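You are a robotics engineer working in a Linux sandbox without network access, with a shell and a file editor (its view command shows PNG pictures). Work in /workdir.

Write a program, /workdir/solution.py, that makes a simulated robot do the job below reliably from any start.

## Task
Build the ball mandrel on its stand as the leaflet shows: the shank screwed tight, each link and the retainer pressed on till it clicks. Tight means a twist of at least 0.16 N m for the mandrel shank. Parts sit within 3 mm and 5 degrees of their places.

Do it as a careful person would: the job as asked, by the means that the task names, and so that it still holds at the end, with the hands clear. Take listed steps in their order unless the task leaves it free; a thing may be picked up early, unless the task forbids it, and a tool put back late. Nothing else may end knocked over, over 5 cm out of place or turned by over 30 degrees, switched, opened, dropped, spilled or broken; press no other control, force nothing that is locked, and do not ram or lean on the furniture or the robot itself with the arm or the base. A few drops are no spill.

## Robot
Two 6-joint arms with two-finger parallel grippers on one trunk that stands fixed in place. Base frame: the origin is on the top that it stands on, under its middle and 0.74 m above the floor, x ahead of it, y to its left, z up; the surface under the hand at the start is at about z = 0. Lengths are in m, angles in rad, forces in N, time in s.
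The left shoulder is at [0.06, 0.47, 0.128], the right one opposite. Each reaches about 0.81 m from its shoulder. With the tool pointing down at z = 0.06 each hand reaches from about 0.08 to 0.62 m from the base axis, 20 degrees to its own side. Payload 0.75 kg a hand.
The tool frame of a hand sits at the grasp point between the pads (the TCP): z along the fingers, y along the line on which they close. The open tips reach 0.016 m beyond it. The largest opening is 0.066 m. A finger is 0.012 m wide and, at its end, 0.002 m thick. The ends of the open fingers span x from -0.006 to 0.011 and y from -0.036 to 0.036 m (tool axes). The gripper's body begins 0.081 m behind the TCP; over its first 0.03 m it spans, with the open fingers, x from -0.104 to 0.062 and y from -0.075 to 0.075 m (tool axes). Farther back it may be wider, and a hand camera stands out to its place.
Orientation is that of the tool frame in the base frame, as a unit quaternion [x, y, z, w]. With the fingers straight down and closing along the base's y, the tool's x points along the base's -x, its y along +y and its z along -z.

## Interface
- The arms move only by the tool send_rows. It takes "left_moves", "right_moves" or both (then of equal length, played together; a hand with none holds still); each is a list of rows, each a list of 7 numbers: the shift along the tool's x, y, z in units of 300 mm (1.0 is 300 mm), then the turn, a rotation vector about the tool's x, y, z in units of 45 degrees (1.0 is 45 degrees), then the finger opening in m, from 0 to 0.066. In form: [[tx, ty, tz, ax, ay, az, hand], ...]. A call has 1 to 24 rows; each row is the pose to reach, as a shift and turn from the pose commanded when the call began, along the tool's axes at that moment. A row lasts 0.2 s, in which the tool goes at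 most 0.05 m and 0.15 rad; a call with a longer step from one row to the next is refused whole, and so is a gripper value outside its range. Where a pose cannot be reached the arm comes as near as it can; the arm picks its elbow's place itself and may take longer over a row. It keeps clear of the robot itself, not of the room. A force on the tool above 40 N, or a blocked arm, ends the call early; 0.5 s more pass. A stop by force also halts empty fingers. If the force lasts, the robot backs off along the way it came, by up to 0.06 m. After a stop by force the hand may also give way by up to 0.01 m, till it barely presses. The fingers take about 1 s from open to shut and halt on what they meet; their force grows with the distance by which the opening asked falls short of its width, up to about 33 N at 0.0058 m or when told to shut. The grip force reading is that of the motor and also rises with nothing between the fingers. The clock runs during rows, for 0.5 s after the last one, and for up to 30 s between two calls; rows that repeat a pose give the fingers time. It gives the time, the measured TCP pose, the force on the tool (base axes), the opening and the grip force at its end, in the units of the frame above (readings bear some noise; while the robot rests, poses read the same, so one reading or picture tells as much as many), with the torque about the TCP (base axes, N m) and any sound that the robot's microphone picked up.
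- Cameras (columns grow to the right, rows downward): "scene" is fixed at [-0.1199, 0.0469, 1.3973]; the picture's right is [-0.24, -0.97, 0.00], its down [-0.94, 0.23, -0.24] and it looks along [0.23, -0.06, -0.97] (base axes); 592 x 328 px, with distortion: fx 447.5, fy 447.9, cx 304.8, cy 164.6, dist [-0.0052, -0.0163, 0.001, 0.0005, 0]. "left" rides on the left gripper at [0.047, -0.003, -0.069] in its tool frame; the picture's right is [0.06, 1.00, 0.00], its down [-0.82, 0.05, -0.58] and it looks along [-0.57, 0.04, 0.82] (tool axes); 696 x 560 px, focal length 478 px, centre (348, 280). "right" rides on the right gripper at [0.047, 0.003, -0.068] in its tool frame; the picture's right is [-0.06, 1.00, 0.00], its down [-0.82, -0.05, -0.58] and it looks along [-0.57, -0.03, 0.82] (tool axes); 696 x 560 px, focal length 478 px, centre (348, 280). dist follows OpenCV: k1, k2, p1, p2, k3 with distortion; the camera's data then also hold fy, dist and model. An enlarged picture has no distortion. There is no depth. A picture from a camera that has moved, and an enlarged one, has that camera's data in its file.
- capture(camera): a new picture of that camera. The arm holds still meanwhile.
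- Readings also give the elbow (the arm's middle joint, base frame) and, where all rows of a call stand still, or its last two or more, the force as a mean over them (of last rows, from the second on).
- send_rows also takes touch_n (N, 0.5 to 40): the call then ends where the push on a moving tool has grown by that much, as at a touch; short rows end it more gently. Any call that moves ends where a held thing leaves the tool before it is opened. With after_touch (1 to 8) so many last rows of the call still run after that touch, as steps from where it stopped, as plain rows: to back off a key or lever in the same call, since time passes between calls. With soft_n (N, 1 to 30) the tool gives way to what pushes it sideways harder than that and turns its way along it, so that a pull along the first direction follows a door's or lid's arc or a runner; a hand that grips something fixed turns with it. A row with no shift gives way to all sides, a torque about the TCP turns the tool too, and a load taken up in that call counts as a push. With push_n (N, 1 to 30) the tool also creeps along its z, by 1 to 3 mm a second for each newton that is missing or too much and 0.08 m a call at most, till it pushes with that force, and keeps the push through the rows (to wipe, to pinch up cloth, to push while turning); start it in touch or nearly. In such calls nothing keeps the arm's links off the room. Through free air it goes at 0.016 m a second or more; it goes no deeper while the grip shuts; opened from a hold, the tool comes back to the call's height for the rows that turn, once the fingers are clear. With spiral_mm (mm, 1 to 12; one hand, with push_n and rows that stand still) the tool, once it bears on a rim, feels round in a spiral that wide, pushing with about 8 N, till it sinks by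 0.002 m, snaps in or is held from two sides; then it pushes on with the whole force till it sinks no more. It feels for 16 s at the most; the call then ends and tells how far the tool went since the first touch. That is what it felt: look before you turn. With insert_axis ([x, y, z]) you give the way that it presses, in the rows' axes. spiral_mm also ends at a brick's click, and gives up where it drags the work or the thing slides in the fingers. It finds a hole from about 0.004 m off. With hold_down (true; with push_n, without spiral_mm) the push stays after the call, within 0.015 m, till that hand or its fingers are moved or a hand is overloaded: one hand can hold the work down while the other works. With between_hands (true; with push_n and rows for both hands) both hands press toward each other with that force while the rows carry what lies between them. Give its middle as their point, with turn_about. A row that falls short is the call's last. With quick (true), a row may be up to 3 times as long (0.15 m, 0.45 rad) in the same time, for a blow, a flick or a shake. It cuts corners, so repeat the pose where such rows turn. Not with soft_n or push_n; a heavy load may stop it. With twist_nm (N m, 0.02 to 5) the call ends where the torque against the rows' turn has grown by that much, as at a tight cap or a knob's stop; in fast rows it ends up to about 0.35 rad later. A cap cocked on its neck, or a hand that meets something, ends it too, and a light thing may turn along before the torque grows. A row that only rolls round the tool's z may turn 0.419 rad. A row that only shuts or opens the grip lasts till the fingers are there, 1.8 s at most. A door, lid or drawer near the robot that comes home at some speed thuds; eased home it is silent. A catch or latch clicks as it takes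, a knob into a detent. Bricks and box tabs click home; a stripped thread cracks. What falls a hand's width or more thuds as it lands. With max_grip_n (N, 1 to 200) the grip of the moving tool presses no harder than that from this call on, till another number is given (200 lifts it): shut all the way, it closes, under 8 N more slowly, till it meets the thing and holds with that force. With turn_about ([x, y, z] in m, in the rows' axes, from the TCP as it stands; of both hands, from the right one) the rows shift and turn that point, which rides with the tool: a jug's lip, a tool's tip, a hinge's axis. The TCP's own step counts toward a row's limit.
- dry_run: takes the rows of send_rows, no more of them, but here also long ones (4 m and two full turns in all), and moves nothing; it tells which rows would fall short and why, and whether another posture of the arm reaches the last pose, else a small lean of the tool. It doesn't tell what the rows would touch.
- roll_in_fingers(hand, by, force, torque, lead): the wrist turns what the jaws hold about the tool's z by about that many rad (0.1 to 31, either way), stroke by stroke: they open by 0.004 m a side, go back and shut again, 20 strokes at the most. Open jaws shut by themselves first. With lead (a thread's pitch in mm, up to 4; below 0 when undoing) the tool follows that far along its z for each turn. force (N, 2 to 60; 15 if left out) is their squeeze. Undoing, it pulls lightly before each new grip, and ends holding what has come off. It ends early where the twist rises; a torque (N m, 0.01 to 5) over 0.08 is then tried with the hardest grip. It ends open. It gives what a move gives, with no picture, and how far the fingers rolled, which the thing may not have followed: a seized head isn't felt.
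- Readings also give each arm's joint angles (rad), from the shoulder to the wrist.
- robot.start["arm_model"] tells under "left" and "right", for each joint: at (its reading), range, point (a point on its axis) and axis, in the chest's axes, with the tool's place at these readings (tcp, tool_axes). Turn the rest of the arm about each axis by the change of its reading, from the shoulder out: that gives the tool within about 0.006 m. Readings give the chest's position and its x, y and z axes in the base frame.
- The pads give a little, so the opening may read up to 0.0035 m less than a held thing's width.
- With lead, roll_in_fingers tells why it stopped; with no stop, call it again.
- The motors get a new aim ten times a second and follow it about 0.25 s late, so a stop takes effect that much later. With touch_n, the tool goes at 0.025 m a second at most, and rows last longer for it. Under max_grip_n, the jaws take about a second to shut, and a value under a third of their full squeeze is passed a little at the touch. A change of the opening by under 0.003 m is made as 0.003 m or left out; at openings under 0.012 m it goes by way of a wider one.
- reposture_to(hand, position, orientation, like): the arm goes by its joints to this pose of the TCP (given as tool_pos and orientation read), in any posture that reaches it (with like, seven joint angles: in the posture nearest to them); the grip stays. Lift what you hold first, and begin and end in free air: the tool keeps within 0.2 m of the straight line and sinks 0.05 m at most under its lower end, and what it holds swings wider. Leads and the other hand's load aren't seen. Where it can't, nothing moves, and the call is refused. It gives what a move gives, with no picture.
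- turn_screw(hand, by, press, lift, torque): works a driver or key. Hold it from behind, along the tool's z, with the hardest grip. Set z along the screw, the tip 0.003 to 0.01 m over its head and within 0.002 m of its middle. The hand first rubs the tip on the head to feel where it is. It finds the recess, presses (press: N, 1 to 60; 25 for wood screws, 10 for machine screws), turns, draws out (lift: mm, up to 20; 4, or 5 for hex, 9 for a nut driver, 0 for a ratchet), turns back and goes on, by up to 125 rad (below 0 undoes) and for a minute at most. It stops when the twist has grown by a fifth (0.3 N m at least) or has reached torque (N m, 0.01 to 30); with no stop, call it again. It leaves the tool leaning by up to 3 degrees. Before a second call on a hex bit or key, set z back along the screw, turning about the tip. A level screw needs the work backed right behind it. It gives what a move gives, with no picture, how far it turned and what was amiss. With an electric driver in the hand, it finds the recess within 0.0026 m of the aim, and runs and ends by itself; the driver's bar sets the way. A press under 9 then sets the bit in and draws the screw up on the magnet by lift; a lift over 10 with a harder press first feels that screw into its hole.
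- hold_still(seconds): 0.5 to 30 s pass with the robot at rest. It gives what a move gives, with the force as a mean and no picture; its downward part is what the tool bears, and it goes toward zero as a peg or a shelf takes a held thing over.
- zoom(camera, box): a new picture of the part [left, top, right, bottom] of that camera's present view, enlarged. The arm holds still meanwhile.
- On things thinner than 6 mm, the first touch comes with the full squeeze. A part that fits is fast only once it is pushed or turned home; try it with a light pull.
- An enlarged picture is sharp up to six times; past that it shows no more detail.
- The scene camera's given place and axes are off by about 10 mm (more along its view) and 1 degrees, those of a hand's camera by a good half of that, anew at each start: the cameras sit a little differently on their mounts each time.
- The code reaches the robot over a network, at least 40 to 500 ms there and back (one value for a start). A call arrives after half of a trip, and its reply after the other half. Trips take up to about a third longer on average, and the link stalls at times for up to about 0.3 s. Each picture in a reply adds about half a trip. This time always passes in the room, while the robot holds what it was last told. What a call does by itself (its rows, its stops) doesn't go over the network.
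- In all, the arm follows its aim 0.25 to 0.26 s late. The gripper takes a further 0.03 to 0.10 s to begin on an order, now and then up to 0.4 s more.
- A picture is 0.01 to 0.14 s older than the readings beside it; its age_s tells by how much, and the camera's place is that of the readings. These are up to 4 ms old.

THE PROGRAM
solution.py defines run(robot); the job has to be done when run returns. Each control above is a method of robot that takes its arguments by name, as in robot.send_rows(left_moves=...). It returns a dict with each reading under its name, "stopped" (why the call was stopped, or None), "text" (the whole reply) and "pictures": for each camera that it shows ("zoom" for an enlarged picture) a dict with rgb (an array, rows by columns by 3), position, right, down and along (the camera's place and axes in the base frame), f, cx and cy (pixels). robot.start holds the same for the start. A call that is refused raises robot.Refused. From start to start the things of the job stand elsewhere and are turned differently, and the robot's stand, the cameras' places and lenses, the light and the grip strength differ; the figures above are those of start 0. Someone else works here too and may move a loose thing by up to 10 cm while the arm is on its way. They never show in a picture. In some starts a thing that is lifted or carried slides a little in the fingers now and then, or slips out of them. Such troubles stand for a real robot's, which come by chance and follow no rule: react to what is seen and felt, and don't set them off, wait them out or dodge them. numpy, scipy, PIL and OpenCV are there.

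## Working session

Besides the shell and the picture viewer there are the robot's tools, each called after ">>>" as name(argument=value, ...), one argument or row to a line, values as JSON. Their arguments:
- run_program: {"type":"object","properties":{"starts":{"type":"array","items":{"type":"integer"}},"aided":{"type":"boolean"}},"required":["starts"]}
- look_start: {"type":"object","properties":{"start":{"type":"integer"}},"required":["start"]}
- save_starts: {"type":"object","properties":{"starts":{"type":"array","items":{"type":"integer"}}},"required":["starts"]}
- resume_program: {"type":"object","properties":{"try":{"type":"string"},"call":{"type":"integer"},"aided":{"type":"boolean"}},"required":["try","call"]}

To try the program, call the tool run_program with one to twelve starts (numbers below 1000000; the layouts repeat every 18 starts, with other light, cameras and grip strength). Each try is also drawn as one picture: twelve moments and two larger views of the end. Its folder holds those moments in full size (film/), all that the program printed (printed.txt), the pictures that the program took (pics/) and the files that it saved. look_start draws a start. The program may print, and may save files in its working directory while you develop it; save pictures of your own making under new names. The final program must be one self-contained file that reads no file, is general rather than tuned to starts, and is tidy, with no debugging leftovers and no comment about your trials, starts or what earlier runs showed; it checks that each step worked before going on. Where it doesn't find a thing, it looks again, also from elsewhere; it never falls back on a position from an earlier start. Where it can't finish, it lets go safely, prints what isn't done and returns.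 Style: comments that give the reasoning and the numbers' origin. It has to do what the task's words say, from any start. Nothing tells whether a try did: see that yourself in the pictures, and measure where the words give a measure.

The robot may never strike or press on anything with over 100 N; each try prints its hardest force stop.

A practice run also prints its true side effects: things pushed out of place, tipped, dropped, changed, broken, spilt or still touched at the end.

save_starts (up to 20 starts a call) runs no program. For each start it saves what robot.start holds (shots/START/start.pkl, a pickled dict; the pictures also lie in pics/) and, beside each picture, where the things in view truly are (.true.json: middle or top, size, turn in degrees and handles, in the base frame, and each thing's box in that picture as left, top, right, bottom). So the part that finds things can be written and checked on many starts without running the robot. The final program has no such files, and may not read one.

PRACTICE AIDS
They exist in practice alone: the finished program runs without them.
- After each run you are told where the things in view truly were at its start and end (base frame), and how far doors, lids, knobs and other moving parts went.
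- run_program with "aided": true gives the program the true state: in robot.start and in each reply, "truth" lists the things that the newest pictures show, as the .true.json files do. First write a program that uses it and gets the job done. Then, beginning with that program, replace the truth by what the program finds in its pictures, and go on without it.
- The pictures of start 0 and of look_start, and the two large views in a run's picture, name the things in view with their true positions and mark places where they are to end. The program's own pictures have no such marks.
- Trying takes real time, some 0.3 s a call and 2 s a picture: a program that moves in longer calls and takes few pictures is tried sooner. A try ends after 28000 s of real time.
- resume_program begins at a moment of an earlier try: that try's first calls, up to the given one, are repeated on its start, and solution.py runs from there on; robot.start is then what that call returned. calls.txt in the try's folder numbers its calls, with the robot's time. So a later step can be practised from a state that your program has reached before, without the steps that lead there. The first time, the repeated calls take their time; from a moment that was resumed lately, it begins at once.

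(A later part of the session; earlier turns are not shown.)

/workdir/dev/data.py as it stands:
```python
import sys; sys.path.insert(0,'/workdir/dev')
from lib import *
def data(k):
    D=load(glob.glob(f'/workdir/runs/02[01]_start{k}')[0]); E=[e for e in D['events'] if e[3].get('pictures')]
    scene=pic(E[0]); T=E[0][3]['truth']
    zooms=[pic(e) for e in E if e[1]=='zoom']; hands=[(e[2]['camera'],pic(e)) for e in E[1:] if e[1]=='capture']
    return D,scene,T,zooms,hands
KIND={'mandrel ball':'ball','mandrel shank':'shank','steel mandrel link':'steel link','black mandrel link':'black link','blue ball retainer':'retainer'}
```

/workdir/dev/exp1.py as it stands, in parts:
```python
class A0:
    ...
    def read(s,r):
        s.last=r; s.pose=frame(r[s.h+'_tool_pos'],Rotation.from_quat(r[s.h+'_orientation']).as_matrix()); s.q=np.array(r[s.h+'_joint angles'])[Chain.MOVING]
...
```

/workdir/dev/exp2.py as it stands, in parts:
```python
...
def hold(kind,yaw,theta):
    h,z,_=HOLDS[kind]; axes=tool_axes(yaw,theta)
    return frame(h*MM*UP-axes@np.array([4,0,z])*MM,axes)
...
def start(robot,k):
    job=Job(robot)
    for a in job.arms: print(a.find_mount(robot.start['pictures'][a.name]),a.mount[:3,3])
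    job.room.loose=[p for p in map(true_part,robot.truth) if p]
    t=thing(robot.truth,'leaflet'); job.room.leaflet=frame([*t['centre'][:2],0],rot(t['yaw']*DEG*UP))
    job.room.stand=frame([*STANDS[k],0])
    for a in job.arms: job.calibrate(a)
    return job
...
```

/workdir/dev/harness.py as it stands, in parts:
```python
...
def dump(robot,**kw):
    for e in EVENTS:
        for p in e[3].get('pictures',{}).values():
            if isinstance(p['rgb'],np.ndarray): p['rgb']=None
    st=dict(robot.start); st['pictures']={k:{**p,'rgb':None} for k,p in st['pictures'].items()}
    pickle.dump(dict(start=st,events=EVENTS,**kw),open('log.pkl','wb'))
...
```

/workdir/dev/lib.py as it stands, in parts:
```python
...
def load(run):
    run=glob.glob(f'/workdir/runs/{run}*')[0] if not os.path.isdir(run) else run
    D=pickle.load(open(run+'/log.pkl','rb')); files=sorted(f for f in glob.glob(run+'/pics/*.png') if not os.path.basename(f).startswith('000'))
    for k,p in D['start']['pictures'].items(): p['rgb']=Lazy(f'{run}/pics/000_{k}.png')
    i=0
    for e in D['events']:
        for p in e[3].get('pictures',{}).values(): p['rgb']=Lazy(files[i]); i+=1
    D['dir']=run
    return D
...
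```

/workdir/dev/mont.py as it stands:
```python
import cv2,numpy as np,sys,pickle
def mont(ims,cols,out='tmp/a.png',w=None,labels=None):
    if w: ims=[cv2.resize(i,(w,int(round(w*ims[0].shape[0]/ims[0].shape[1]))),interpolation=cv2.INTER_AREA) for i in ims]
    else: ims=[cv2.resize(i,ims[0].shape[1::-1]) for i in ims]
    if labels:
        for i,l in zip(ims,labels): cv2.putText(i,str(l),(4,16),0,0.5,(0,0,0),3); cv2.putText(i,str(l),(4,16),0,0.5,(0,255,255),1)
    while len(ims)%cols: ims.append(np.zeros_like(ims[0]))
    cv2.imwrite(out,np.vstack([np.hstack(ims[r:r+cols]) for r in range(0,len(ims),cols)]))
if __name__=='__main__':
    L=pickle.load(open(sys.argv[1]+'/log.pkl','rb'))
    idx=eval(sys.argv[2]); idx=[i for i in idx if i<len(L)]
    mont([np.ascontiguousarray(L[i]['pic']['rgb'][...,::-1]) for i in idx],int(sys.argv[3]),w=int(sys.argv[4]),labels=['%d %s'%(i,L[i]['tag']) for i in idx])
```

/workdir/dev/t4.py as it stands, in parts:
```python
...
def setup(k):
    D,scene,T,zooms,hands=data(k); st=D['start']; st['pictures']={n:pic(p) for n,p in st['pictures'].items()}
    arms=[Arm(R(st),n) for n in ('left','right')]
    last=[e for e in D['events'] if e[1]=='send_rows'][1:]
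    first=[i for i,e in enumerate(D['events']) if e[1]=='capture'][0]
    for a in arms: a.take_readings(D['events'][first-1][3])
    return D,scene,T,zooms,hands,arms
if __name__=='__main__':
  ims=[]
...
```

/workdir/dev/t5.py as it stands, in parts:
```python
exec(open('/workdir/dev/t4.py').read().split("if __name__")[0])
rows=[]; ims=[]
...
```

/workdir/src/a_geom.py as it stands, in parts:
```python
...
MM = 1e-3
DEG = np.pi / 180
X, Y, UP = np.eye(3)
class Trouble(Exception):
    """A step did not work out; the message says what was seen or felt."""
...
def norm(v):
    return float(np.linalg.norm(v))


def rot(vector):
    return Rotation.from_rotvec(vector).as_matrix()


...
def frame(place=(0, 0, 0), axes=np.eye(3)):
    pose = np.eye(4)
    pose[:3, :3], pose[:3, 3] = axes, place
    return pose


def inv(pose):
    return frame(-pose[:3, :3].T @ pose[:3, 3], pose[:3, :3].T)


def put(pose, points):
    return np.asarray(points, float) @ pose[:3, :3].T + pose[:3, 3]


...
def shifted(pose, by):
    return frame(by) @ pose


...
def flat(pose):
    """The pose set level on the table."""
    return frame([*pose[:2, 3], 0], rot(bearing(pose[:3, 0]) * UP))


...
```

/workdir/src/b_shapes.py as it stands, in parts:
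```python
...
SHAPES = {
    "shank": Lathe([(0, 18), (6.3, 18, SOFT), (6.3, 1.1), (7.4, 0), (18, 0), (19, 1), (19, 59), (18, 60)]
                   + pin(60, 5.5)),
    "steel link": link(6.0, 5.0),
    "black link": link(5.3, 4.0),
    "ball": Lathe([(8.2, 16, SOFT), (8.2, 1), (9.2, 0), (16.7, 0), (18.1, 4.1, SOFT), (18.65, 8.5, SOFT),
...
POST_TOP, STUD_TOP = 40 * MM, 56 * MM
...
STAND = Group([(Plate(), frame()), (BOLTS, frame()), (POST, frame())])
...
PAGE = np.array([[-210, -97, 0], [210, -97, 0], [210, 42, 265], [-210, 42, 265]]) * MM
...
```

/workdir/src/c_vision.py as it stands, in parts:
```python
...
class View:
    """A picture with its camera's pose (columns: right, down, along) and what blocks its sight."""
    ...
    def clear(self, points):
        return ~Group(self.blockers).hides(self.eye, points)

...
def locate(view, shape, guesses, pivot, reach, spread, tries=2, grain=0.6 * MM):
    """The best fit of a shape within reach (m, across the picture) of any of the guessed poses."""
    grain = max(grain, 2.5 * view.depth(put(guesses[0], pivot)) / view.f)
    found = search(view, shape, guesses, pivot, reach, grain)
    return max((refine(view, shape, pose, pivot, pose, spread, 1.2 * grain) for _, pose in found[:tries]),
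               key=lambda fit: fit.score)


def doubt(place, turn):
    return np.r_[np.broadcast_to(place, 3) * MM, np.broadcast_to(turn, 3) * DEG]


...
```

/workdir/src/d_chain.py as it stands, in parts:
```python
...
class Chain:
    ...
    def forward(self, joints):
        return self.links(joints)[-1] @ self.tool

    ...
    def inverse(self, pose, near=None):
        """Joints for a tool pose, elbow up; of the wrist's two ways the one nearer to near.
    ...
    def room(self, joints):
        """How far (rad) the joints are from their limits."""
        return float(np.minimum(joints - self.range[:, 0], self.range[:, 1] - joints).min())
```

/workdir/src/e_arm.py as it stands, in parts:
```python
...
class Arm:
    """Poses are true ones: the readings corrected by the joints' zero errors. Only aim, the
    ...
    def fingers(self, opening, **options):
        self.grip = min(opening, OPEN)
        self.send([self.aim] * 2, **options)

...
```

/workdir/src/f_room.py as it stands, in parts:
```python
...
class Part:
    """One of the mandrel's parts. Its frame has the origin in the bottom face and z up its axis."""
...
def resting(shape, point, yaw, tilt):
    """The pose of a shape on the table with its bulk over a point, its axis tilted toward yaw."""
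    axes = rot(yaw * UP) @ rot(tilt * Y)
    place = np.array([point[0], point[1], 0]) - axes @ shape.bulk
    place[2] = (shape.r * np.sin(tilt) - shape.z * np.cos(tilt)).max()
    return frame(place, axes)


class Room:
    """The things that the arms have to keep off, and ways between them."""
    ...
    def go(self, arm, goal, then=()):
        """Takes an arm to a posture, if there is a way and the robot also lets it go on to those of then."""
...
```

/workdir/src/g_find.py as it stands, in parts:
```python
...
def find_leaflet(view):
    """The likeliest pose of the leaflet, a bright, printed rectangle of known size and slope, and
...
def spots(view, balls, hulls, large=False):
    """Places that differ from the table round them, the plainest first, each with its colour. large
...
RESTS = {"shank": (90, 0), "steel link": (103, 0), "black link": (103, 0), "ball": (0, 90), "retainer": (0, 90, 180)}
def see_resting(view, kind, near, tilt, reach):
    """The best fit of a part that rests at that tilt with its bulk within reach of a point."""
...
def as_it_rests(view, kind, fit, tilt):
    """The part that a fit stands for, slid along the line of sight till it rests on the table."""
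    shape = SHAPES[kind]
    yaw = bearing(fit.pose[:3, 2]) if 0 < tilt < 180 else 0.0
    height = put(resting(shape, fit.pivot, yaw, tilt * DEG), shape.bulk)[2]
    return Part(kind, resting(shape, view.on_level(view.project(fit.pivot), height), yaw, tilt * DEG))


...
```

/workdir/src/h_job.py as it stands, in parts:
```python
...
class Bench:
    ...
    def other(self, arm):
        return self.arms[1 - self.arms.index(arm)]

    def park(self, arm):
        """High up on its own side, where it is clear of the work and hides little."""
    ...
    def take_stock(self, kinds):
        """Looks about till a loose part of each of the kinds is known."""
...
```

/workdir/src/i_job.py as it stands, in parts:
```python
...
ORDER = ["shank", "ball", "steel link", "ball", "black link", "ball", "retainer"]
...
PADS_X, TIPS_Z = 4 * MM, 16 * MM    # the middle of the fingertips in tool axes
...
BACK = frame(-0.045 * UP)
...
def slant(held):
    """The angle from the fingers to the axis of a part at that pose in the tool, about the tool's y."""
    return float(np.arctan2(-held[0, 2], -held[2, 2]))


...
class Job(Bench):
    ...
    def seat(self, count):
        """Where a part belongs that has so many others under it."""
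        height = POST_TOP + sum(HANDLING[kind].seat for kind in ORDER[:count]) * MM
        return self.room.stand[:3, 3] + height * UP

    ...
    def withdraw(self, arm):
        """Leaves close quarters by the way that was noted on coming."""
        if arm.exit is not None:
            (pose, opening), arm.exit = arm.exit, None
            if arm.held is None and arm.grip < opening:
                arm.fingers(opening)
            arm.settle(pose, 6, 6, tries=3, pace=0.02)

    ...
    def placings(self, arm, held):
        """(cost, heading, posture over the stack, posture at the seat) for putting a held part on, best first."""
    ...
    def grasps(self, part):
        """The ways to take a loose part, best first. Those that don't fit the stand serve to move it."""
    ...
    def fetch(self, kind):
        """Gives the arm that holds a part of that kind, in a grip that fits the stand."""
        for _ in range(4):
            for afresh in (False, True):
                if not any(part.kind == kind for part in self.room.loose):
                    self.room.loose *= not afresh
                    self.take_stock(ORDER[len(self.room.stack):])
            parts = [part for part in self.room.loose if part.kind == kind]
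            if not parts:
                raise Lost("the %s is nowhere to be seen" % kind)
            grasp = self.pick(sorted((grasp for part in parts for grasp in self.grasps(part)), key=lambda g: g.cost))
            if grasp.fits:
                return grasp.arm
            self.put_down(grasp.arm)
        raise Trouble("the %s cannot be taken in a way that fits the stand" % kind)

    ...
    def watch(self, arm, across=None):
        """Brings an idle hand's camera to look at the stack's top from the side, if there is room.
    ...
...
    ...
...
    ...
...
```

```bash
            if abs(joints - arm.joints).max() < 0.1 or self.room.go(arm, joints):
                log("  watch", arm.name, round(_, 2))  #DEV
                return True
        log("  no watch")  #DEV
        return False

    def views(self, height):
        """Pictures of the stack at that height, from the hands that are near and face it."""
        at, views = self.room.stand[:3, 3] + height * UP, {}
        for arm in self.arms:
            local = put(inv(arm.pose @ arm.mount), at)
            if 0 < local[2] < 0.45 and norm(local[:2]) < 0.55 * local[2]:
                other = self.other(arm)
                views[arm] = arm.look(at, 0.12)
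                views[arm].blockers += [(Block(corners), other.pose) for corners in both_fingers(FINGER_BULK, other.opening)]
        return views

    def against_stack(self, views, part, count, rises, spread):
        """How far a part's mouth is from where its pose has it. Each picture measures it against the count
        parts under it, so that the camera's own place doesn't matter. None if the part isn't there."""
        members = [(POST, self.room.stand)] + [(under.shape, under.pose) for under in self.room.stack[:count]]
        stack, mouth = Group(members[-3:]), part.pose[:3, 3]
        pivot = self.seat(count) + 5 * MM * UP
        weight, pull, scores = np.diag(1 / (np.array(spread) * MM) ** 2), np.zeros(3), []
        for view in views:
            fingers, view.blockers = view.blockers, view.blockers + [(part.shape, part.pose)]
            base = locate(view, stack, [frame()], pivot, 8 * MM, doubt(2, 0.7))
            view.blockers = fingers + [(stack, base.pose)]
            fit = locate(view, part.shape, [shifted(part.pose, rise * MM * UP) for rise in rises], 4 * MM * UP,
                         7 * MM, doubt(2, 2), tries=3)
            seen = (fit.pose[:3, 3] - mouth) - (base.pivot - pivot)
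            log("   view", round(base.score, 2), round(fit.score, 2), "stack", ((base.pivot - pivot) / MM).round(1), "seen", (seen / MM).round(1), "cam", (seen @ view.pose[:3, :3] / MM).round(1), "tilt", (swing(part.pose[:3, 2], fit.pose[:3, 2]) / DEG).round(1)); snap("stack", view, (stack, base.pose), (part.shape, fit.pose))  #DEV
            if base.score > 0.45:
                scores.append(fit.score)
                if fit.score > 0.4:
                    # Good to 0.35 mm across the line of sight, and to 3 per cent along it.
                    along = np.outer(*[unit(mouth - view.eye)] * 2)
                    trust = (np.eye(3) - along) / (0.35 * MM) ** 2 + along / (0.03 * norm(mouth - view.eye)) ** 2
                    weight, pull = weight + trust, pull + trust @ seen
        if not scores:
            raise Trouble("the stack cannot be made out")
        return np.linalg.solve(weight, pull) if max(scores) > 0.4 else None

    def inspect(self):
        """How far the top part stands over its seat. If it isn't there, it counts as loose again."""
        stack = self.room.stack
        part, seat = stack[-1], self.seat(len(stack) - 1)
        part.pose = frame(seat)
        for arm in [None] + self.arms:
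            if arm is None or self.watch(arm):
                views = self.views(seat[2] + 0.01).values()
                offset = self.against_stack(views, part, len(stack) - 1, (0, 8, 16), (0.7, 0.7, 8)) if views else None
                if offset is not None:
                    log("  inspect", part.kind, (offset / MM).round(2))  #DEV
                    part.pose = frame(seat + max(offset[2], 0) * UP)
                    return offset[2]
        stack.pop()
        raise Trouble("the %s did not stay on" % part.kind)

    # ------------------------------------------------------------ putting a part on

    def true_mouth(self, arm):
        """How far the held part's mouth is, against the stack, from where the arm's joints put it."""
        views = self.views(self.top())
        self.see_held(arm, views[arm] if arm in views else arm.look())
        part = Part(arm.held.kind, arm.pose @ arm.held.pose)
        offset = self.against_stack(views.values(), part, len(self.room.stack), (0,), (3, 3, 2))
        if offset is None:
            raise Trouble("the %s cannot be made out in the fingers" % part.kind)
        log("  mouth off", (offset / MM).round(1), "at", ((part.pose[:3, 3] + offset - self.room.stand[:3, 3] - self.top() * UP) / MM).round(1))  #DEV
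        return offset

    def thread_on(self, arm, yaw):
        """Gets the held part's bore over the top of the stack, far enough to let go."""
        held, seat = arm.held, self.seat(len(self.room.stack))
        entry, offset = self.top() - seat[2], np.zeros(3)
        # The chamfers catch from 2 mm off. If they don't, the aim is varied by about half that.
        for attempt, aside in enumerate([0 * X, 0 * X, X, -X, Y, -Y]):
            for _ in range(3):
                arm.settle(carrying(held.pose, seat - offset + (entry + 8 * MM) * UP, yaw), 1.5, 2, pace=0.008)
                last, offset = offset, self.true_mouth(arm)
                if norm(offset - last) < 3 * MM and abs(arm.miss(carrying(held.pose, seat, yaw))[3:5]).max() < 3 * DEG:
                    break
            self.lower(arm, carrying(held.pose, seat - offset + 1.3 * MM * aside, yaw), entry, 4 + attempt)
            mouth = self.true_mouth(arm) + (arm.pose @ held.pose)[:3, 3] - seat
            if entry - mouth[2] > HANDLING[held.kind].caught * MM and norm(mouth[:2]) < 3.5 * MM:
                return
            arm.step(np.r_[0.012 * UP, 0, 0, 0], pace=0.008)
        raise Trouble("the %s does not go on" % held.kind)

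    def put_on(self, arm):
        held, stack = arm.held, self.room.stack
        self.park(self.other(arm))
        for _, yaw, over, down in self.placings(arm, held.pose)[:5]:
            if self.room.go(arm, over, [down]):
                break
        else:
            raise Trouble("there is no way to the stand with the %s" % held.kind)
        log("carry", held.kind, round(yaw / DEG), round(_, 2), down.round(2))  #DEV
        arm.exit = (carrying(held.pose, self.over_stack(), yaw), arm.opening + 0.016)
        try:
            self.watch(self.other(arm), yaw)
            self.thread_on(arm, yaw)
            self.let_go(arm)
        finally:
            # Also a part that slipped out here may have landed on the pin: the next look tells.
            if arm.held is None:
                stack.append(Part(held.kind, frame(self.seat(len(stack)))))

    # ------------------------------------------------------------ screwing and pressing

    def from_above(self, height, opening, leans, tips):
        """Brings a hand down over the top part till the point tips(lean) of the tool is on the part's
        axis at that height. Far from the shoulder the hand has to lean. Gives the arm and its pose."""
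        room, found = self.room, []
        part, axis = room.stack[-1], room.stand[:3, 3]

        def pose(point, yaw, lean):
            return frame(point - tool_axes(yaw, lean) @ tips(lean), tool_axes(yaw, lean))

        for arm in self.arms:
            distances = room.gauge(arm, self.arms + room.stack)
            for yaw, lean, more in product(np.arange(0, 360, 15) * DEG, np.array(leans) * DEG, (0, 15 * DEG, 30 * DEG)):
                coming = lean + np.copysign(more, lean)
                over = arm.solve(pose(axis + (self.top() + 0.025) * UP, yaw, coming))
                down = arm.solve(pose(axis + height * UP, yaw, lean))
                if over is not None and down is not None and abs(coming) < 50 * DEG:
                    clearance = min(distances(arm.balls(joints, opening)).min() for joints in (over, down))
                    if clearance > 0.008:
                        cost = (awkwardness(down) + 3 * abs(coming) + 40 * max(0, 0.03 - clearance)
                                + 2 * norm(axis - arm.chain.shoulder) + 0.5 * (coming < 0))
                        found.append((cost, arm, yaw, lean, over, down))
        for _, arm, yaw, lean, over, down in sorted(found, key=lambda option: option[0])[:8]:
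            self.park(self.other(arm))
            arm.grip = opening
            if room.go(arm, over, [down]):
                break
        else:
            raise Trouble("there is no way to the %s from above" % part.kind)
        log("above", part.kind, arm.name, round(yaw / DEG), round(lean / DEG), round(_, 2), down.round(2))  #DEV
        arm.exit, seen = (arm.chain.forward(over), opening), part.pose
        arm.settle(shifted(arm.exit[0], -0.012 * UP), 2, 3)
        for up, level in ((8 * MM, 1.5), (0, 0.7)):
            view = arm.look()
            view.blockers += [(under.shape, under.pose) for under in room.stack[:-1]]
            fit = locate(view, part.shape, [seen], part.shape.bulk, 6 * MM, doubt((3, 3, 1.2), 2))
            log("  top", round(fit.score, 2), fmt(gap(fit.pose, part.pose))[:5]); snap("top", view, (part.shape, fit.pose))  #DEV
            seen = fit.pose if fit.score > 0.45 else seen
            goal = pose(put(seen, (height - part.pose[2, 3]) * UP), yaw, lean)
            arm.settle(shifted(goal, up * UP), level, 2, pace=0.008)
        return arm, goal

    def roll_range(self, arm):
        """The readings of the last joint between which the hand can roll where it is."""
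        distances, ends = self.room.gauge(arm, self.room.stack), []
        for way in (-1, 1):
            postures = [arm.joints]
            while abs(postures[-1][5] + 0.1 * way) < 2.75:
                ahead = postures[-1] + 0.1 * way * np.eye(6)[5]
                if distances(arm.balls(ahead)).min() < 0.012:
                    break
                postures.append(ahead)
            while len(postures) > 2 and not arm.allows([postures[-1]]):
                del postures[-2:]
            ends.append(postures[-1][5])
        return ends

    def tighten(self, arm, friction, end):
        """Turns on in small steps. Tells whether the twist came to 0.33 N m beyond the wrist's friction,
        twice what is asked for, or stayed over 0.22 N m while the pads slipped."""
        twists = []
        while len(twists) < 25 and arm.joints[5] > end - 0.2:
            arm.roll(0.03, rest=2)
            twists.append(arm.twisting - friction)
            log("   twist", round(twists[-1], 2), round(arm.joints[5], 3), arm.opening)  #DEV
            if twists[-1] > 0.33 or sum(twist > 0.22 for twist in twists) > 5:
                return True
            if len(twists) > 7 and max(twists[-3:]) < 0.1:
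                break
        return False

    def screw(self, part):
        """Runs the shank down stroke by stroke, gripping it half way up its barrel."""
        opening = 0.056
        arm, goal = self.from_above(POST_TOP + 0.034, opening, (0,), lambda lean: TIPS_Z * UP)
        self.watch(self.other(arm))
        end, beginning = self.roll_range(arm)
        readings = []
        for _ in range(5):
            arm.roll(0.03, rest=2)
            readings.append(arm.twisting)
        friction = max(np.mean(readings[2:]), 0.05)
        log("screw", round(end, 2), round(beginning, 2), np.round(readings, 2))  #DEV
        home, gone = arm.joints[5], 0.0
        # Four or five turns take it down; far more mean that the thread hasn't taken.
        while gone < 8 * 2 * np.pi:
            arm.roll(arm.joints[5] - beginning)
            arm.settle(frame(goal[:3, 3], rot(swing(arm.pose[:3, 2], -UP)) @ arm.pose[:3, :3]), 1.2, 3, tries=5)
            arm.fingers(0)
            if abs(arm.opening - 2 * part.shape.radius) > 4 * MM:
                raise Trouble("the fingers did not close on the shank as they should")
            arm.roll(arm.joints[5] - end, LEAD, twist_nm=0.15)
            tight = arm.cut_short and self.tighten(arm, friction, end)
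            gone += max(beginning - arm.joints[5], 0.5)
            log("  stroke", round(arm.joints[5], 2), fmt(gap(goal, arm.pose))[:3], round(arm.twisting, 2), tight)  #DEV
            if tight:
                arm.relax()
                if self.inspect() < 1.2 * MM:
                    break
                # Tight before it is down: it sits askew on the thread, and is backed out a little.
                arm.roll(max(arm.joints[5] - beginning, -3), LEAD)
            arm.fingers(opening)
        else:
            raise Trouble("the shank does not come tight")
        arm.fingers(opening)
        arm.roll(arm.joints[5] - home)
        self.withdraw(arm)

    def press(self, part):
        """Pushes the top part down with the fingertips; tells whether it clicked. They bear on a link's
        collar, shut round its shaft; on the retainer's crown, shut; on a ball's face, astride the shaft."""
        ball = part.kind == "ball"
        face = part.pose[2, 3] + HANDLING[part.kind].seat * MM
        # A leaning finger bears with its lower corner.
        arm, goal = self.from_above(face + 4 * MM, 0.032, (0, 12, 24, 36, -12, -24),
                                    lambda lean: [PADS_X + 4 * MM * np.sign(lean), 0, TIPS_Z])
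        arm.heard = ""
        arm.fingers(0.022 if ball else 0)
        # The arm is soft, about 1 N for each mm of aim; the robot itself stops at 40 N.
        limit = 15 if ball else 36
        for _ in range(30):
            arm.step(np.r_[-np.clip(0.6 * (limit + 1 - arm.pushing), 1.5, 4) * MM * UP, 0, 0, 0], pace=0.002, rest=3)
            miss = gap(goal, arm.pose)
            log("   push", fmt(miss)[:5], round(arm.pushing, 1), arm.wrench[:3].round(1), arm.heard)  #DEV
            sunk = miss[2] - (part.pose[2, 3] - self.seat(len(self.room.stack) - 1)[2])
            if clicked(arm.heard) or arm.cut_short or arm.pushing > limit or sunk > 0.012 or norm(miss[:2]) > 6 * MM:
                break
        arm.relax()
        self.withdraw(arm)
        return clicked(arm.heard)

    def finish(self, part):
        """Sees to it that the top part is home."""
        up = self.inspect()
        if part.kind == "shank":
            self.screw(part)
        elif part.kind == "ball":
            if up > 1.5 * MM:
                self.press(part)
                if self.inspect() > 2 * MM:
                    raise Trouble("a ball sticks on its way down")
        else:
            part.clicked = any(clicked(arm.heard) for arm in self.arms) and up < 0.4 * MM or self.press(part)
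            # Unclicked it stands 0.7 mm higher. A click may also have gone unheard.
            if self.inspect() > (1.0 if part.clicked else 0.15) * MM:
                raise Trouble("the %s does not click home" % part.kind)

    # ------------------------------------------------------------ the whole

    def clear_up(self):
        """Gets both hands empty and out of the way, as far as that can be done."""
        for action, arm in product((self.withdraw, self.put_down, self.park, self.park), self.arms):
            try:
                if action != self.put_down or arm.held is not None:
                    action(arm)
            except (Trouble, self.robot.Refused) as trouble:
                log("  clear_up:", trouble)  #DEV
                continue

    def build(self):
        stack, setbacks = self.room.stack, 0
        while self.done < len(ORDER):
            try:
                if len(stack) == self.done:
                    self.put_on(self.fetch(ORDER[self.done]))
                for arm in self.arms: checkpoint(self, "on%d" % self.done) if arm.side > 0 else 0  #DEV
                self.finish(stack[-1])
                self.done, setbacks = self.done + 1, 0
                checkpoint(self, "done%d" % self.done)  #DEV
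            except (Trouble, self.robot.Refused) as trouble:
                log("TROUBLE", trouble)  #DEV
                setbacks += 3 if isinstance(trouble, Lost) else 1
                if setbacks > 7:
                    raise
                self.clear_up()


def clicked(sounds):
    return "snap" in sounds or "click" in sounds


def run(robot):
    robot = Spy(robot); _register()  #DEV
    job = Job(robot)
    try:
        job.prepare()
        checkpoint(job, "prepared")  #DEV
        job.build()
    except (Trouble, robot.Refused) as trouble:
        print("Stopped: %s. Not done: %s." % (trouble, ", ".join(ORDER[job.done:])))
    else:
        print("The mandrel is built.")
    finally: dump(robot)  #DEV
    job.clear_up()
E
python3 - <<'E'
def sub(path,pairs):
    s=open(path).read()
    for a,b in pairs:
        assert s.count(a)==1,(path,a,s.count(a))
        s=s.replace(a,b)
    open(path,'w').write(s)
sub('/workdir/src/a_geom.py',[('''what was seen or felt."""
''','''what was seen or felt."""


class Lost(Trouble):
    """A part was looked for from everywhere, in vain."""
''')])
sub('/workdir/src/e_arm.py',[("[-3, 17, -56, 26]]) * MM\n","[-3, 17, -56, 26]]) * MM\nFINGER_COUNT = 2 * len(FINGER_BALLS)\n")])
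s=open('/workdir/dev/harness.py').read()
s+='''LOGT=[None]
def log(*a):
    r=LOGT[0]; print(('%4d %6.1f'%(r.n,r.last.get('clock',0)) if r else ''),*a)
'''
s=s.replace("s.last=robot.start\n","s.last=robot.start; LOGT[0]=s\n").replace("    print('checkpoint',name,'call',robot.n)","    log('checkpoint',name)")
s=s.replace("robot=job.robot; job.robot=None","robot=job.robot; job.robot=job.scene.robot=None").replace("    job.robot=robot\n","    job.robot=job.scene.robot=robot\n").replace("job.robot=robot; robot.n=n","job.robot=job.scene.robot=robot; robot.n=n")
open('/workdir/dev/harness.py','w').write(s)
E
cat >> dev/lib.py <<'E'
def log(*a): pass
def snap(*a): pass
def fmt(g): return (np.asarray(g)/doubt(1,1)).round(1)
E
dev/mk.sh
```

```text
ok
```

```bash
cd /workdir; python3 - <<'E'
def sub(path,pairs):
    s=open(path).read()
    for a,b in pairs:
        assert s.count(a)==1,(path,a,s.count(a))
        s=s.replace(a,b)
    open(path,'w').write(s)
sub('/workdir/src/i_job.py',[('''            for afresh in (False, True):
                if not any(part.kind == kind for part in self.room.loose):
                    self.room.loose *= not afresh
                    self.take_stock(ORDER[len(self.room.stack):])
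''','''            # If looking for what is missing doesn't help, all that was known is doubted.
            for known in (self.room.loose, []):
                if not any(part.kind == kind for part in self.room.loose):
                    self.room.loose = known
                    self.take_stock(ORDER[len(self.room.stack):])
'''),
('''        held, stack = arm.held, self.room.stack
''','''        held, stack = arm.held, self.room.stack
        for each in self.arms:
            each.heard = ""
'''),
('''        arm.heard = ""
        arm.fingers(0.022''','''        arm.fingers(0.022'''),
('''        self.withdraw(arm)
        return clicked(arm.heard)
''','''        self.withdraw(arm)
'''),
('''Pushes the top part down with the fingertips; tells whether it clicked. They''','''Pushes the top part down with the fingertips till it clicks. They'''),
('''            part.clicked = any(clicked(arm.heard) for arm in self.arms) and up < 0.4 * MM or self.press(part)
            # Unclicked it stands 0.7 mm higher. A click may also have gone unheard.
            if self.inspect() > (1.0 if part.clicked else 0.15) * MM:
                raise Trouble("the %s does not click home" % part.kind)
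''','''            if not self.clicked() or up > MM:
                self.press(part)
                # Unclicked it stands 0.7 mm higher; a click may also have gone unheard.
                if self.inspect() > (1.0 if self.clicked() else 0.15) * MM:
                    raise Trouble("the %s does not click home" % part.kind)
'''),
("if clicked(arm.heard) or arm.cut_short","if self.clicked() or arm.cut_short"),
('''def clicked(sounds):
    return "snap" in sounds or "click" in sounds


''',''),
('''    def press(self''','''    def clicked(self):
        return any(sound in arm.heard for arm in self.arms for sound in ("snap", "click"))

    def press(self'''),
])
E
cat > dev/t8.py <<'E'
exec(open('/workdir/dev/t4.py').read().split("if __name__")[0])
out={}
for k in range(18,36):
    D,scene,T,zooms,hands,arms=setup(k); P=[t for t in T if 'leaflet' not in t['name']]
    v=View(scene if k!=25 else pickle.load(open('shots/7/start.pkl','rb'))['pictures']['scene']); m,L=find_leaflet(v)
    balls=np.vstack([Room.BODY]+[a.balls(a.joints) for a in arms])
    S=spots(v,balls[:len(Room.BODY)],[put(L,PAGE*1.05)],True)
    f=max((locate(v,STAND,[frame(s[0]*[1,1,0],rot(y*DEG*UP)) for y in range(0,180,10)],0.02*UP,0.03,doubt((20,20,2),(.5,.5,8))) for s in S[:3]),key=lambda f:f.score)
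    Q=spots(v,balls,[put(L,PAGE*1.05),put(f.pose,Room.PLATE*1.05),put(f.pose,Room.PLATE*[.3,.2,3.4])])
    parts=[];offs=[]
    for t,z in zip(P,zooms):
        if t['name'] not in KIND: continue
        kind=KIND[t['name']]; sh=SHAPES[kind]; tilt=RESTS[kind][0]; yaw=t['yaw']*DEG
        if k!=25:
            w=View(z); near=min((q[0] for q in Q),key=lambda q:norm(q-t['centre'])); fit=see_resting(w,kind,near,tilt,.02); p=as_it_rests(w,kind,fit,tilt)
            if fit.score>.6: offs.append(t['centre']-put(p.pose,sh.middle)); yaw=p.yaw
        pose=resting(sh,t['centre'],yaw,tilt*DEG); pose=shifted(pose,(t['centre']-put(pose,sh.middle))*[1,1,0]); parts.append((kind,pose))
    off=np.median(offs,0)*[1,1,0] if offs else np.zeros(3)
    t=[t for t in D['start']['truth']+T if t['name']=='leaflet']
    L=frame([*t[0]['centre'][:2],0],rot(t[0]['yaw']*DEG*UP)) if t else shifted(L,off)
    out[k]=dict(stand=flat(shifted(f.pose,off)),leaflet=L,parts=parts,start=D['start']); print(k,round(f.score,2),out[k]['stand'][:2,3],off[:2],len(parts))
pickle.dump(out,open('tmp/layouts.pkl','wb'))
E
python3 dev/t8.py
cat > dev/t9.py <<'E'
import sys; sys.path.insert(0,'/workdir/dev')
from lib import *
LAY=pickle.load(open('tmp/layouts.pkl','rb'))
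class R:
    Refused=KeyError
    def __init__(s,st): s.start=st
def setq(a,q): a.read_joints=np.array(q); a.reading=a.aim=a.chain.forward(q)
STAT=[]
def travel(a,path): STAT.append(len(path)); setq(a,path[-1]); a.opening=max(a.grip,0.02)
Arm.travel=travel; Arm.allows=lambda a,p:True
class Done(Exception): pass
def settle(a,g,*x,**k):
    q=a.chain.inverse(g,a.joints)
    if q is None: print('   unreachable settle')
    else: setq(a,q)
Arm.settle=settle
LOG=[]
def log(*a): LOG.append(a)
def sim(k,jig=0):
    L=LAY[k]; job=Job(R(L['start'])); room=job.room
    for a in job.arms: job.park(a)
    room.stand,room.leaflet=L['stand'],L['leaflet']; room.margin=.02
    rng=np.random.default_rng(jig)
    room.loose=[Part(kind,pose) for kind,pose in L['parts']]; line=[]
    for n,kind in enumerate(ORDER):
        t0=time.time(); G=sorted((g for p in room.loose if p.kind==kind for g in job.grasps(p)),key=lambda g:g.cost); dt=time.time()-t0
        s='%s:%d/%d'%(kind[:3],sum(g.fits for g in G),len(G))
        try:
            for i,g in enumerate(G[:8]):
                arm=g.arm; job.park(job.other(arm)); arm.grip=g.opening
                if room.go(arm,arm.chain.inverse(g.part.pose@g.hold@BACK)): break
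            else: raise Trouble('nopick')
            s+=' %s#%d th%d c%.1f o%d'%(arm.name[0],i,round(slant(inv(g.hold))/DEG),g.cost,(g.opening-2*g.part.shape.radius)*500)
            room.loose.remove(g.part); arm.held=Part(kind,inv(g.hold)); arm.grip=0; arm.opening=2*g.part.shape.radius; settle(arm,shifted(g.part.pose@g.hold,.06*UP))
            for i,(c,yaw,over,down) in enumerate(job.placings(arm,arm.held.pose)[:5]):
                if room.go(arm,over): break
            else: raise Trouble('noplace')
            s+=' p#%d'%i; s+=' w%.1f'%LOG[-1][2] if job.watch(job.other(arm),yaw) else ' NOWATCH'
            settle(arm,arm.chain.forward(down)@BACK); arm.held=None; arm.grip=.04
            room.stack.append(Part(kind,frame(job.seat(n))))
            if kind!='ball':
                Arm.look=lambda a:(_ for _ in ()).throw(Done())
                try:
                    if kind=='shank': job.from_above(POST_TOP+.034,.056,(0,),lambda l:TIPS_Z*UP)
                    else: job.from_above(job.seat(n+1)[2]+.004,.032,(0,12,24,36,-12,-24),lambda lean:[PADS_X+4*MM*np.sign(lean),0,TIPS_Z])
                except Done: pass
                a=[l for l in LOG if l[0]=='above'][-1]; s+=' ab%s%d'%(a[2][0],a[4]); arm=job.arms[a[2]=='right']
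                if kind=='shank':
                    setq(arm,a[6]); s+=str(np.round(job.roll_range(arm),1)); s+='' if job.watch(job.other(arm)) else ' NOWATCH'
                settle(arm,arm.exit[0])
        except Trouble as e:
            s+=' !!!'+str(e)
            for a in job.arms: a.held=None
            if len(room.stack)==n: room.stack.append(Part(kind,frame(job.seat(n))))
        line.append(s)
    print(k,' | '.join(line),Counter(STAT),round(dt,1),flush=True); STAT.clear()
if __name__=='__main__':
    for k in eval(sys.argv[1]): sim(k)
E
(python3 dev/t9.py "range(18,27)" > tmp/o1.txt 2>&1 &  python3 dev/t9.py "range(27,36)" > tmp/o2.txt 2>&1; wait); cat tmp/o1.txt tmp/o2.txt
```

```text
18 0.55 [0.2834 0.0275] [ 0.0147 -0.0288] 7
19 0.59 [ 0.2869 -0.0729] [-0.0009 -0.0198] 7
20 0.76 [ 0.2782 -0.0647] [-0.022  0.003] 7
21 0.83 [ 0.2887 -0.0727] [-0.0175  0.0096] 7
22 0.69 [0.1132 0.0722] [-0.0004 -0.0044] 7
23 0.78 [0.2888 0.0278] [0.0062 0.0018] 7
24 0.78 [ 0.2879 -0.0715] [-0.0009 -0.0169] 7
25 0.7 [ 0.2652 -0.0547] [0. 0.] 7
26 0.73 [ 0.2866 -0.0743] [-0.0203 -0.004 ] 7
27 0.75 [0.2358 0.0786] [0.0018 0.01  ] 7
28 0.84 [ 0.1878 -0.0724] [ 0.0037 -0.0041] 7
29 0.83 [ 0.2879 -0.0725] [ 0.0048 -0.0113] 7
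30 0.71 [0.2874 0.0273] [-0.003   0.0095] 7
31 0.78 [ 0.2378 -0.0225] [ 0.0118 -0.0154] 7
32 0.81 [ 0.4149 -0.0248] [-0.002  -0.0001] 7
33 0.71 [ 0.2366 -0.022 ] [0.0106 0.0042] 7
34 0.8 [0.2888 0.0288] [-0.0055 -0.0146] 7
35 0.73 [ 0.2404 -0.0224] [-0.0067 -0.0058] 7
Traceback (most recent call last):
  File "/workdir/dev/t9.py", line 58, in <module>
    for k in eval(sys.argv[1]): sim(k)
                                ~~~^^^
  File "/workdir/dev/t9.py", line 38, in sim
    s+=' p#%d'%i; s+=' w%.1f'%LOG[-1][2] if job.watch(job.other(arm),yaw) else ' NOWATCH'
                              ~~~^^^^
IndexError: list index out of range
Traceback (most recent call last):
  File "/workdir/dev/t9.py", line 58, in <module>
    for k in eval(sys.argv[1]): sim(k)
                                ~~~^^^
  File "/workdir/dev/t9.py", line 38, in sim
    s+=' p#%d'%i; s+=' w%.1f'%LOG[-1][2] if job.watch(job.other(arm),yaw) else ' NOWATCH'
                              ~~~^^^^
IndexError: list index out of range
```

```bash
cd /workdir; sed -i 's/^def log(\*a): LOG.append(a)/import lib; lib.log=lambda *a: LOG.append(a)/' dev/t9.py; export OMP_NUM_THREADS=1 OPENBLAS_NUM_THREADS=1; (python3 dev/t9.py "range(18,27)" > tmp/o1.txt 2>&1 &  python3 dev/t9.py "range(27,36)" > tmp/o2.txt 2>&1; wait); cat tmp/o1.txt tmp/o2.txt
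```

```text
18 sha:12/31 r#0 th65 c1.5 o9 p#0 w0.4 abl0[-2.7  2.7] | bal:545/545 l#0 th25 c0.7 o9 p#0 w0.3 | ste:7/36 r#0 th78 c1.8 o9 p#0 w0.3 abl0 | bal:384/384 l#0 th25 c0.8 o9 p#0 w0.3 | bla:4/17 r#0 th78 c2.2 o9 p#0 w0.3 abl0 | bal:198/198 l#0 th25 c0.9 o9 p#0 w0.3 | ret:75/99 r#0 th25 c0.6 o9 p#0 w0.3 abl0 Counter({1: 22, 2: 12, 3: 2}) 0.2
19 sha:0/16 r#0 th95 c11.7 o9 !!!noplace | bal:432/510 l#0 th25 c1.0 o9 p#0 w0.3 | ste:7/35 r#0 th78 c1.2 o9 p#0 w0.5 abr0 | bal:247/314 r#0 th25 c0.9 o9 p#0 w0.3 | bla:6/19 r#0 th88 c1.9 o9 p#0 w0.5 abr0 | bal:119/166 l#0 th25 c1.0 o9 p#0 w0.3 | ret:195/195 r#0 th25 c0.9 o9 p#0 w0.3 abr0 Counter({1: 21, 2: 7, 3: 4}) 0.3
20 sha:7/18 r#0 th65 c1.2 o9 p#0 w1.0 abr0[-2.7  2.7] | bal:496/628 l#0 th25 c1.0 o9 p#0 w0.3 | ste:3/36 r#0 th-78 c2.6 o9 p#0 w0.4 abr0 | bal:238/370 l#0 th25 c1.0 o9 p#0 w0.3 | bla:2/10 r#0 th-78 c2.6 o9 p#0 w0.4 abr0 | bal:91/172 l#0 th25 c1.0 o9 p#0 w0.3 | ret:147/216 r#0 th25 c1.0 o9 p#0 w0.3 abr0 Counter({1: 25, 2: 7, 3: 6}) 0.5
21 sha:1/11 l#0 th-65 c3.0 o9 p#0 w0.3 abr0[-2.7  2.7] | bal:523/654 l#0 th25 c0.9 o9 p#0 w0.3 | ste:7/34 r#0 th78 c1.8 o9 p#0 w0.5 abr0 | bal:262/426 l#0 th25 c0.9 o9 p#0 w0.3 | bla:7/33 r#0 th78 c1.7 o9 p#0 w0.5 abr0 | bal:157/230 l#0 th25 c1.0 o9 p#0 w0.3 | ret:150/150 r#0 th25 c1.0 o9 p#0 w0.3 abr0 Counter({1: 25, 2: 8, 3: 5}) 0.3
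22 sha:7/18 l#0 th65 c1.2 o9 p#0 w0.3 abl0[-2.7  2.7] | bal:628/628 r#0 th25 c0.7 o9 p#0 w0.4 | ste:7/30 l#0 th78 c0.9 o9 p#0 w0.3 abl0 | bal:347/428 r#0 th25 c0.8 o9 p#0 w0.4 | bla:7/21 l#0 th78 c1.4 o9 p#0 w0.3 abl0 | bal:168/202 l#0 th25 c1.0 o9 p#0 w0.5 | ret:79/79 l#0 th25 c0.6 o9 p#0 w0.5 abl0 Counter({1: 22, 2: 12, 3: 3}) 0.3
23 sha:7/18 l#0 th65 c1.0 o9 p#0 w0.3 abl0[-2.7  2.7] | bal:724/724 l#0 th25 c0.8 o9 p#0 w0.3 | ste:4/28 r#0 th78 c1.1 o9 p#0 w0.3 abl0 | bal:427/512 r#0 th25 c1.0 o9 p#0 w0.3 | bla:2/25 r#0 th-78 c2.6 o9 p#0 w0.3 abl0 | bal:208/248 l#0 th25 c1.0 o9 p#0 w0.3 | ret:81/111 r#0 th25 c1.1 o9 p#0 w0.3 abl0 Counter({1: 25, 2: 9, 3: 3}) 0.4
24 sha:9/31 r#0 th75 c1.7 o9 p#0 w0.3 abr0[-2.7  2.7] | bal:516/637 l#0 th25 c1.0 o9 p#0 w0.3 | ste:7/19 r#0 th78 c1.4 o9 p#0 w0.5 abr0 | bal:240/378 r#0 th25 c1.0 o9 p#0 w0.3 | bla:4/22 r#0 th68 c1.8 o9 p#0 w0.2 abr0 | bal:125/211 l#0 th25 c1.0 o9 p#0 w0.3 | ret:180/200 r#0 th25 c0.9 o9 p#0 w0.3 abr0 Counter({1: 25, 2: 6, 3: 6}) 0.4
25 sha:7/24 r#0 th75 c1.8 o9 p#0 w0.3 abr0[-2.7  2.7] | bal:419/548 l#0 th25 c0.9 o9 p#0 w0.3 | ste:7/29 r#0 th78 c1.2 o9 p#0 w0.2 abr0 | bal:279/359 l#0 th25 c1.0 o9 p#0 w0.3 | bla:7/36 r#0 th78 c1.5 o9 p#0 w0.2 abr0 | bal:116/174 l#0 th25 c1.0 o9 p#0 w0.3 | ret:196/196 r#0 th25 c0.9 o9 p#0 w0.3 abr0 Counter({1: 27, 2: 8, 3: 3}) 0.3
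26 sha:6/21 r#0 th75 c1.8 o9 p#0 w0.7 abr0[-2.7  2.7] | bal:489/624 l#0 th25 c0.8 o9 p#0 w0.3 | ste:7/38 r#0 th78 c1.7 o9 p#0 w0.5 abr0 | bal:221/397 l#0 th25 c1.0 o9 p#0 w0.3 | bla:7/29 r#0 th78 c1.3 o9 p#0 w0.5 abr0 | bal:121/210 l#0 th25 c1.0 o9 p#0 w0.3 | ret:147/147 r#0 th25 c1.0 o9 p#0 w0.3 abr0 Counter({1: 26, 2: 8, 3: 4}) 0.3
27 sha:12/29 r#0 th65 c1.4 o9 p#0 w0.3 abl0[-2.7  2.7] | bal:551/551 l#0 th25 c0.8 o9 p#0 w0.5 | ste:14/52 r#0 th78 c1.4 o9 p#0 w0.3 abl0 | bal:382/382 l#0 th25 c0.8 o9 p#0 w0.4 | bla:0/15 r#0 th108 c12.3 o6 p#0 w0.3 abl0 | bal:184/189 l#0 th25 c0.8 o9 p#0 w0.3 | ret:134/225 r#0 th25 c0.8 o9 p#0 w0.3 abl0 Counter({1: 24, 2: 9, 3: 3}) 0.3
28 sha:4/8 l#0 th75 c1.9 o9 p#0 w0.3 abr0[-2.7  2.7] | bal:490/538 l#0 th25 c0.8 o9 p#0 w0.4 | ste:7/29 r#0 th78 c1.3 o9 p#0 w0.2 abr0 | bal:281/336 l#0 th25 c0.9 o9 p#0 w0.4 | bla:7/28 r#0 th78 c1.2 o9 p#0 w0.2 abr0 | bal:205/250 l#0 th25 c1.0 o9 p#0 w0.4 | ret:150/150 r#0 th25 c0.9 o9 p#0 w0.5 abr0 Counter({1: 24, 2: 12, 3: 2}) 0.3
29 sha:7/18 l#0 th65 c1.2 o9 p#0 w0.4 abr0[-2.7  2.7] | bal:512/603 r#0 th25 c1.0 o9 p#0 w0.3 | ste:3/29 r#0 th78 c1.0 o9 p#0 w0.5 abr0 | bal:286/462 r#0 th25 c1.0 o9 p#0 w0.3 | bla:14/38 l#0 th78 c1.7 o9 p#0 w0.3 abr0 | bal:77/169 l#0 th25 c1.0 o9 p#0 w0.3 | ret:107/107 r#0 th25 c1.0 o9 p#0 w0.3 abr0 Counter({1: 22, 2: 10, 3: 5}) 0.3
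30 sha:12/25 l#0 th65 c1.3 o9 p#0 w0.3 abl0[-2.7  2.7] | bal:568/568 l#0 th25 c0.8 o9 p#0 w0.3 | ste:4/22 l#0 th78 c1.4 o9 p#0 w0.3 abl0 | bal:326/372 l#0 th25 c1.0 o9 p#0 w0.3 | bla:7/38 r#0 th78 c1.2 o9 p#0 w0.3 abl0 | bal:139/185 r#0 th25 c1.0 o9 p#0 w0.3 | ret:138/183 r#0 th25 c0.7 o9 p#0 w0.3 abl0 Counter({1: 22, 2: 11, 3: 4}) 0.2
31 sha:11/23 r#0 th75 c1.3 o9 p#0 w0.3 abr0[-2.7  2.7] | bal:611/611 l#0 th25 c0.8 o9 p#0 w0.3 | ste:2/26 r#0 th-78 c2.5 o9 p#0 w0.4 abr0 | bal:387/387 l#0 th25 c0.9 o9 p#0 w0.3 | bla:0/11 l#0 th128 c12.9 o9 !!!noplace | bal:174/197 l#0 th25 c0.9 o9 p#0 w0.3 | ret:158/174 l#0 th25 c1.0 o9 p#0 w0.3 abr0 Counter({1: 21, 2: 6, 3: 6}) 0.4
32 sha:0/3 r#0 th105 c12.5 o9 !!!noplace | bal:303/478 r#0 th25 c1.0 o9 p#0 w0.2 | ste:6/35 l#0 th78 c1.3 o9 p#0 w0.3 abr12 | bal:162/289 r#0 th25 c1.0 o9 p#0 w0.2 | bla:7/35 l#0 th78 c1.3 o9 p#0 w0.5 abr24 | bal:34/155 l#0 th35 c1.5 o9 p#0 w0.2 | ret:25/98 l#0 th35 c1.4 o9 p#0 w0.2 abr24 Counter({1: 21, 2: 9, 3: 1}) 0.3
   unreachable settle
33 sha:14/34 r#0 th65 c1.4 o9 p#0 w0.7 abr0[-2.7  2.7] | bal:577/577 l#0 th25 c0.6 o9 p#0 w0.3 | ste:2/26 l#0 th-78 c3.1 o9 p#0 w0.8 abr0 | bal:417/417 l#0 th25 c0.8 o9 p#0 w0.3 | bla:7/29 r#0 th78 c1.2 o9 p#0 w0.2 abr0 | bal:194/216 l#0 th25 c0.9 o9 p#0 w0.3 | ret:175/175 r#0 th25 c0.9 o9 p#0 w0.3 abr0 Counter({1: 27, 2: 7, 3: 4}) 0.3
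34 sha:7/19 l#0 th65 c1.7 o9 p#0 w0.3 abl0[-2.7  2.7] | bal:625/625 l#0 th25 c0.9 o9 p#0 w0.3 | ste:4/31 r#0 th88 c2.0 o9 p#0 w0.3 abl0 | bal:389/426 l#0 th25 c0.8 o9 p#0 w0.3 | bla:7/27 r#0 th78 c1.2 o9 p#0 w0.3 abl0 | bal:188/223 l#0 th25 c1.0 o9 p#0 w0.3 | ret:144/189 r#0 th25 c1.0 o9 p#0 w0.3 abl0 Counter({1: 22, 2: 12, 3: 2}) 0.3
35 sha:11/22 l#0 th65 c1.4 o9 p#0 w0.4 abr0[-2.7  2.7] | bal:580/580 l#0 th25 c0.7 o9 p#0 w0.3 | ste:7/23 r#0 th78 c1.4 o9 p#0 w0.2 abr0 | bal:396/396 l#0 th25 c0.8 o9 p#0 w0.3 | bla:0/24 r#0 th108 c11.7 o9 p#0 w0.2 abr0 | bal:170/193 l#0 th25 c0.8 o9 p#0 w0.3 | ret:188/188 r#0 th25 c0.9 o9 p#0 w0.3 abr0 Counter({1: 27, 2: 8, 3: 3}) 0.3
```

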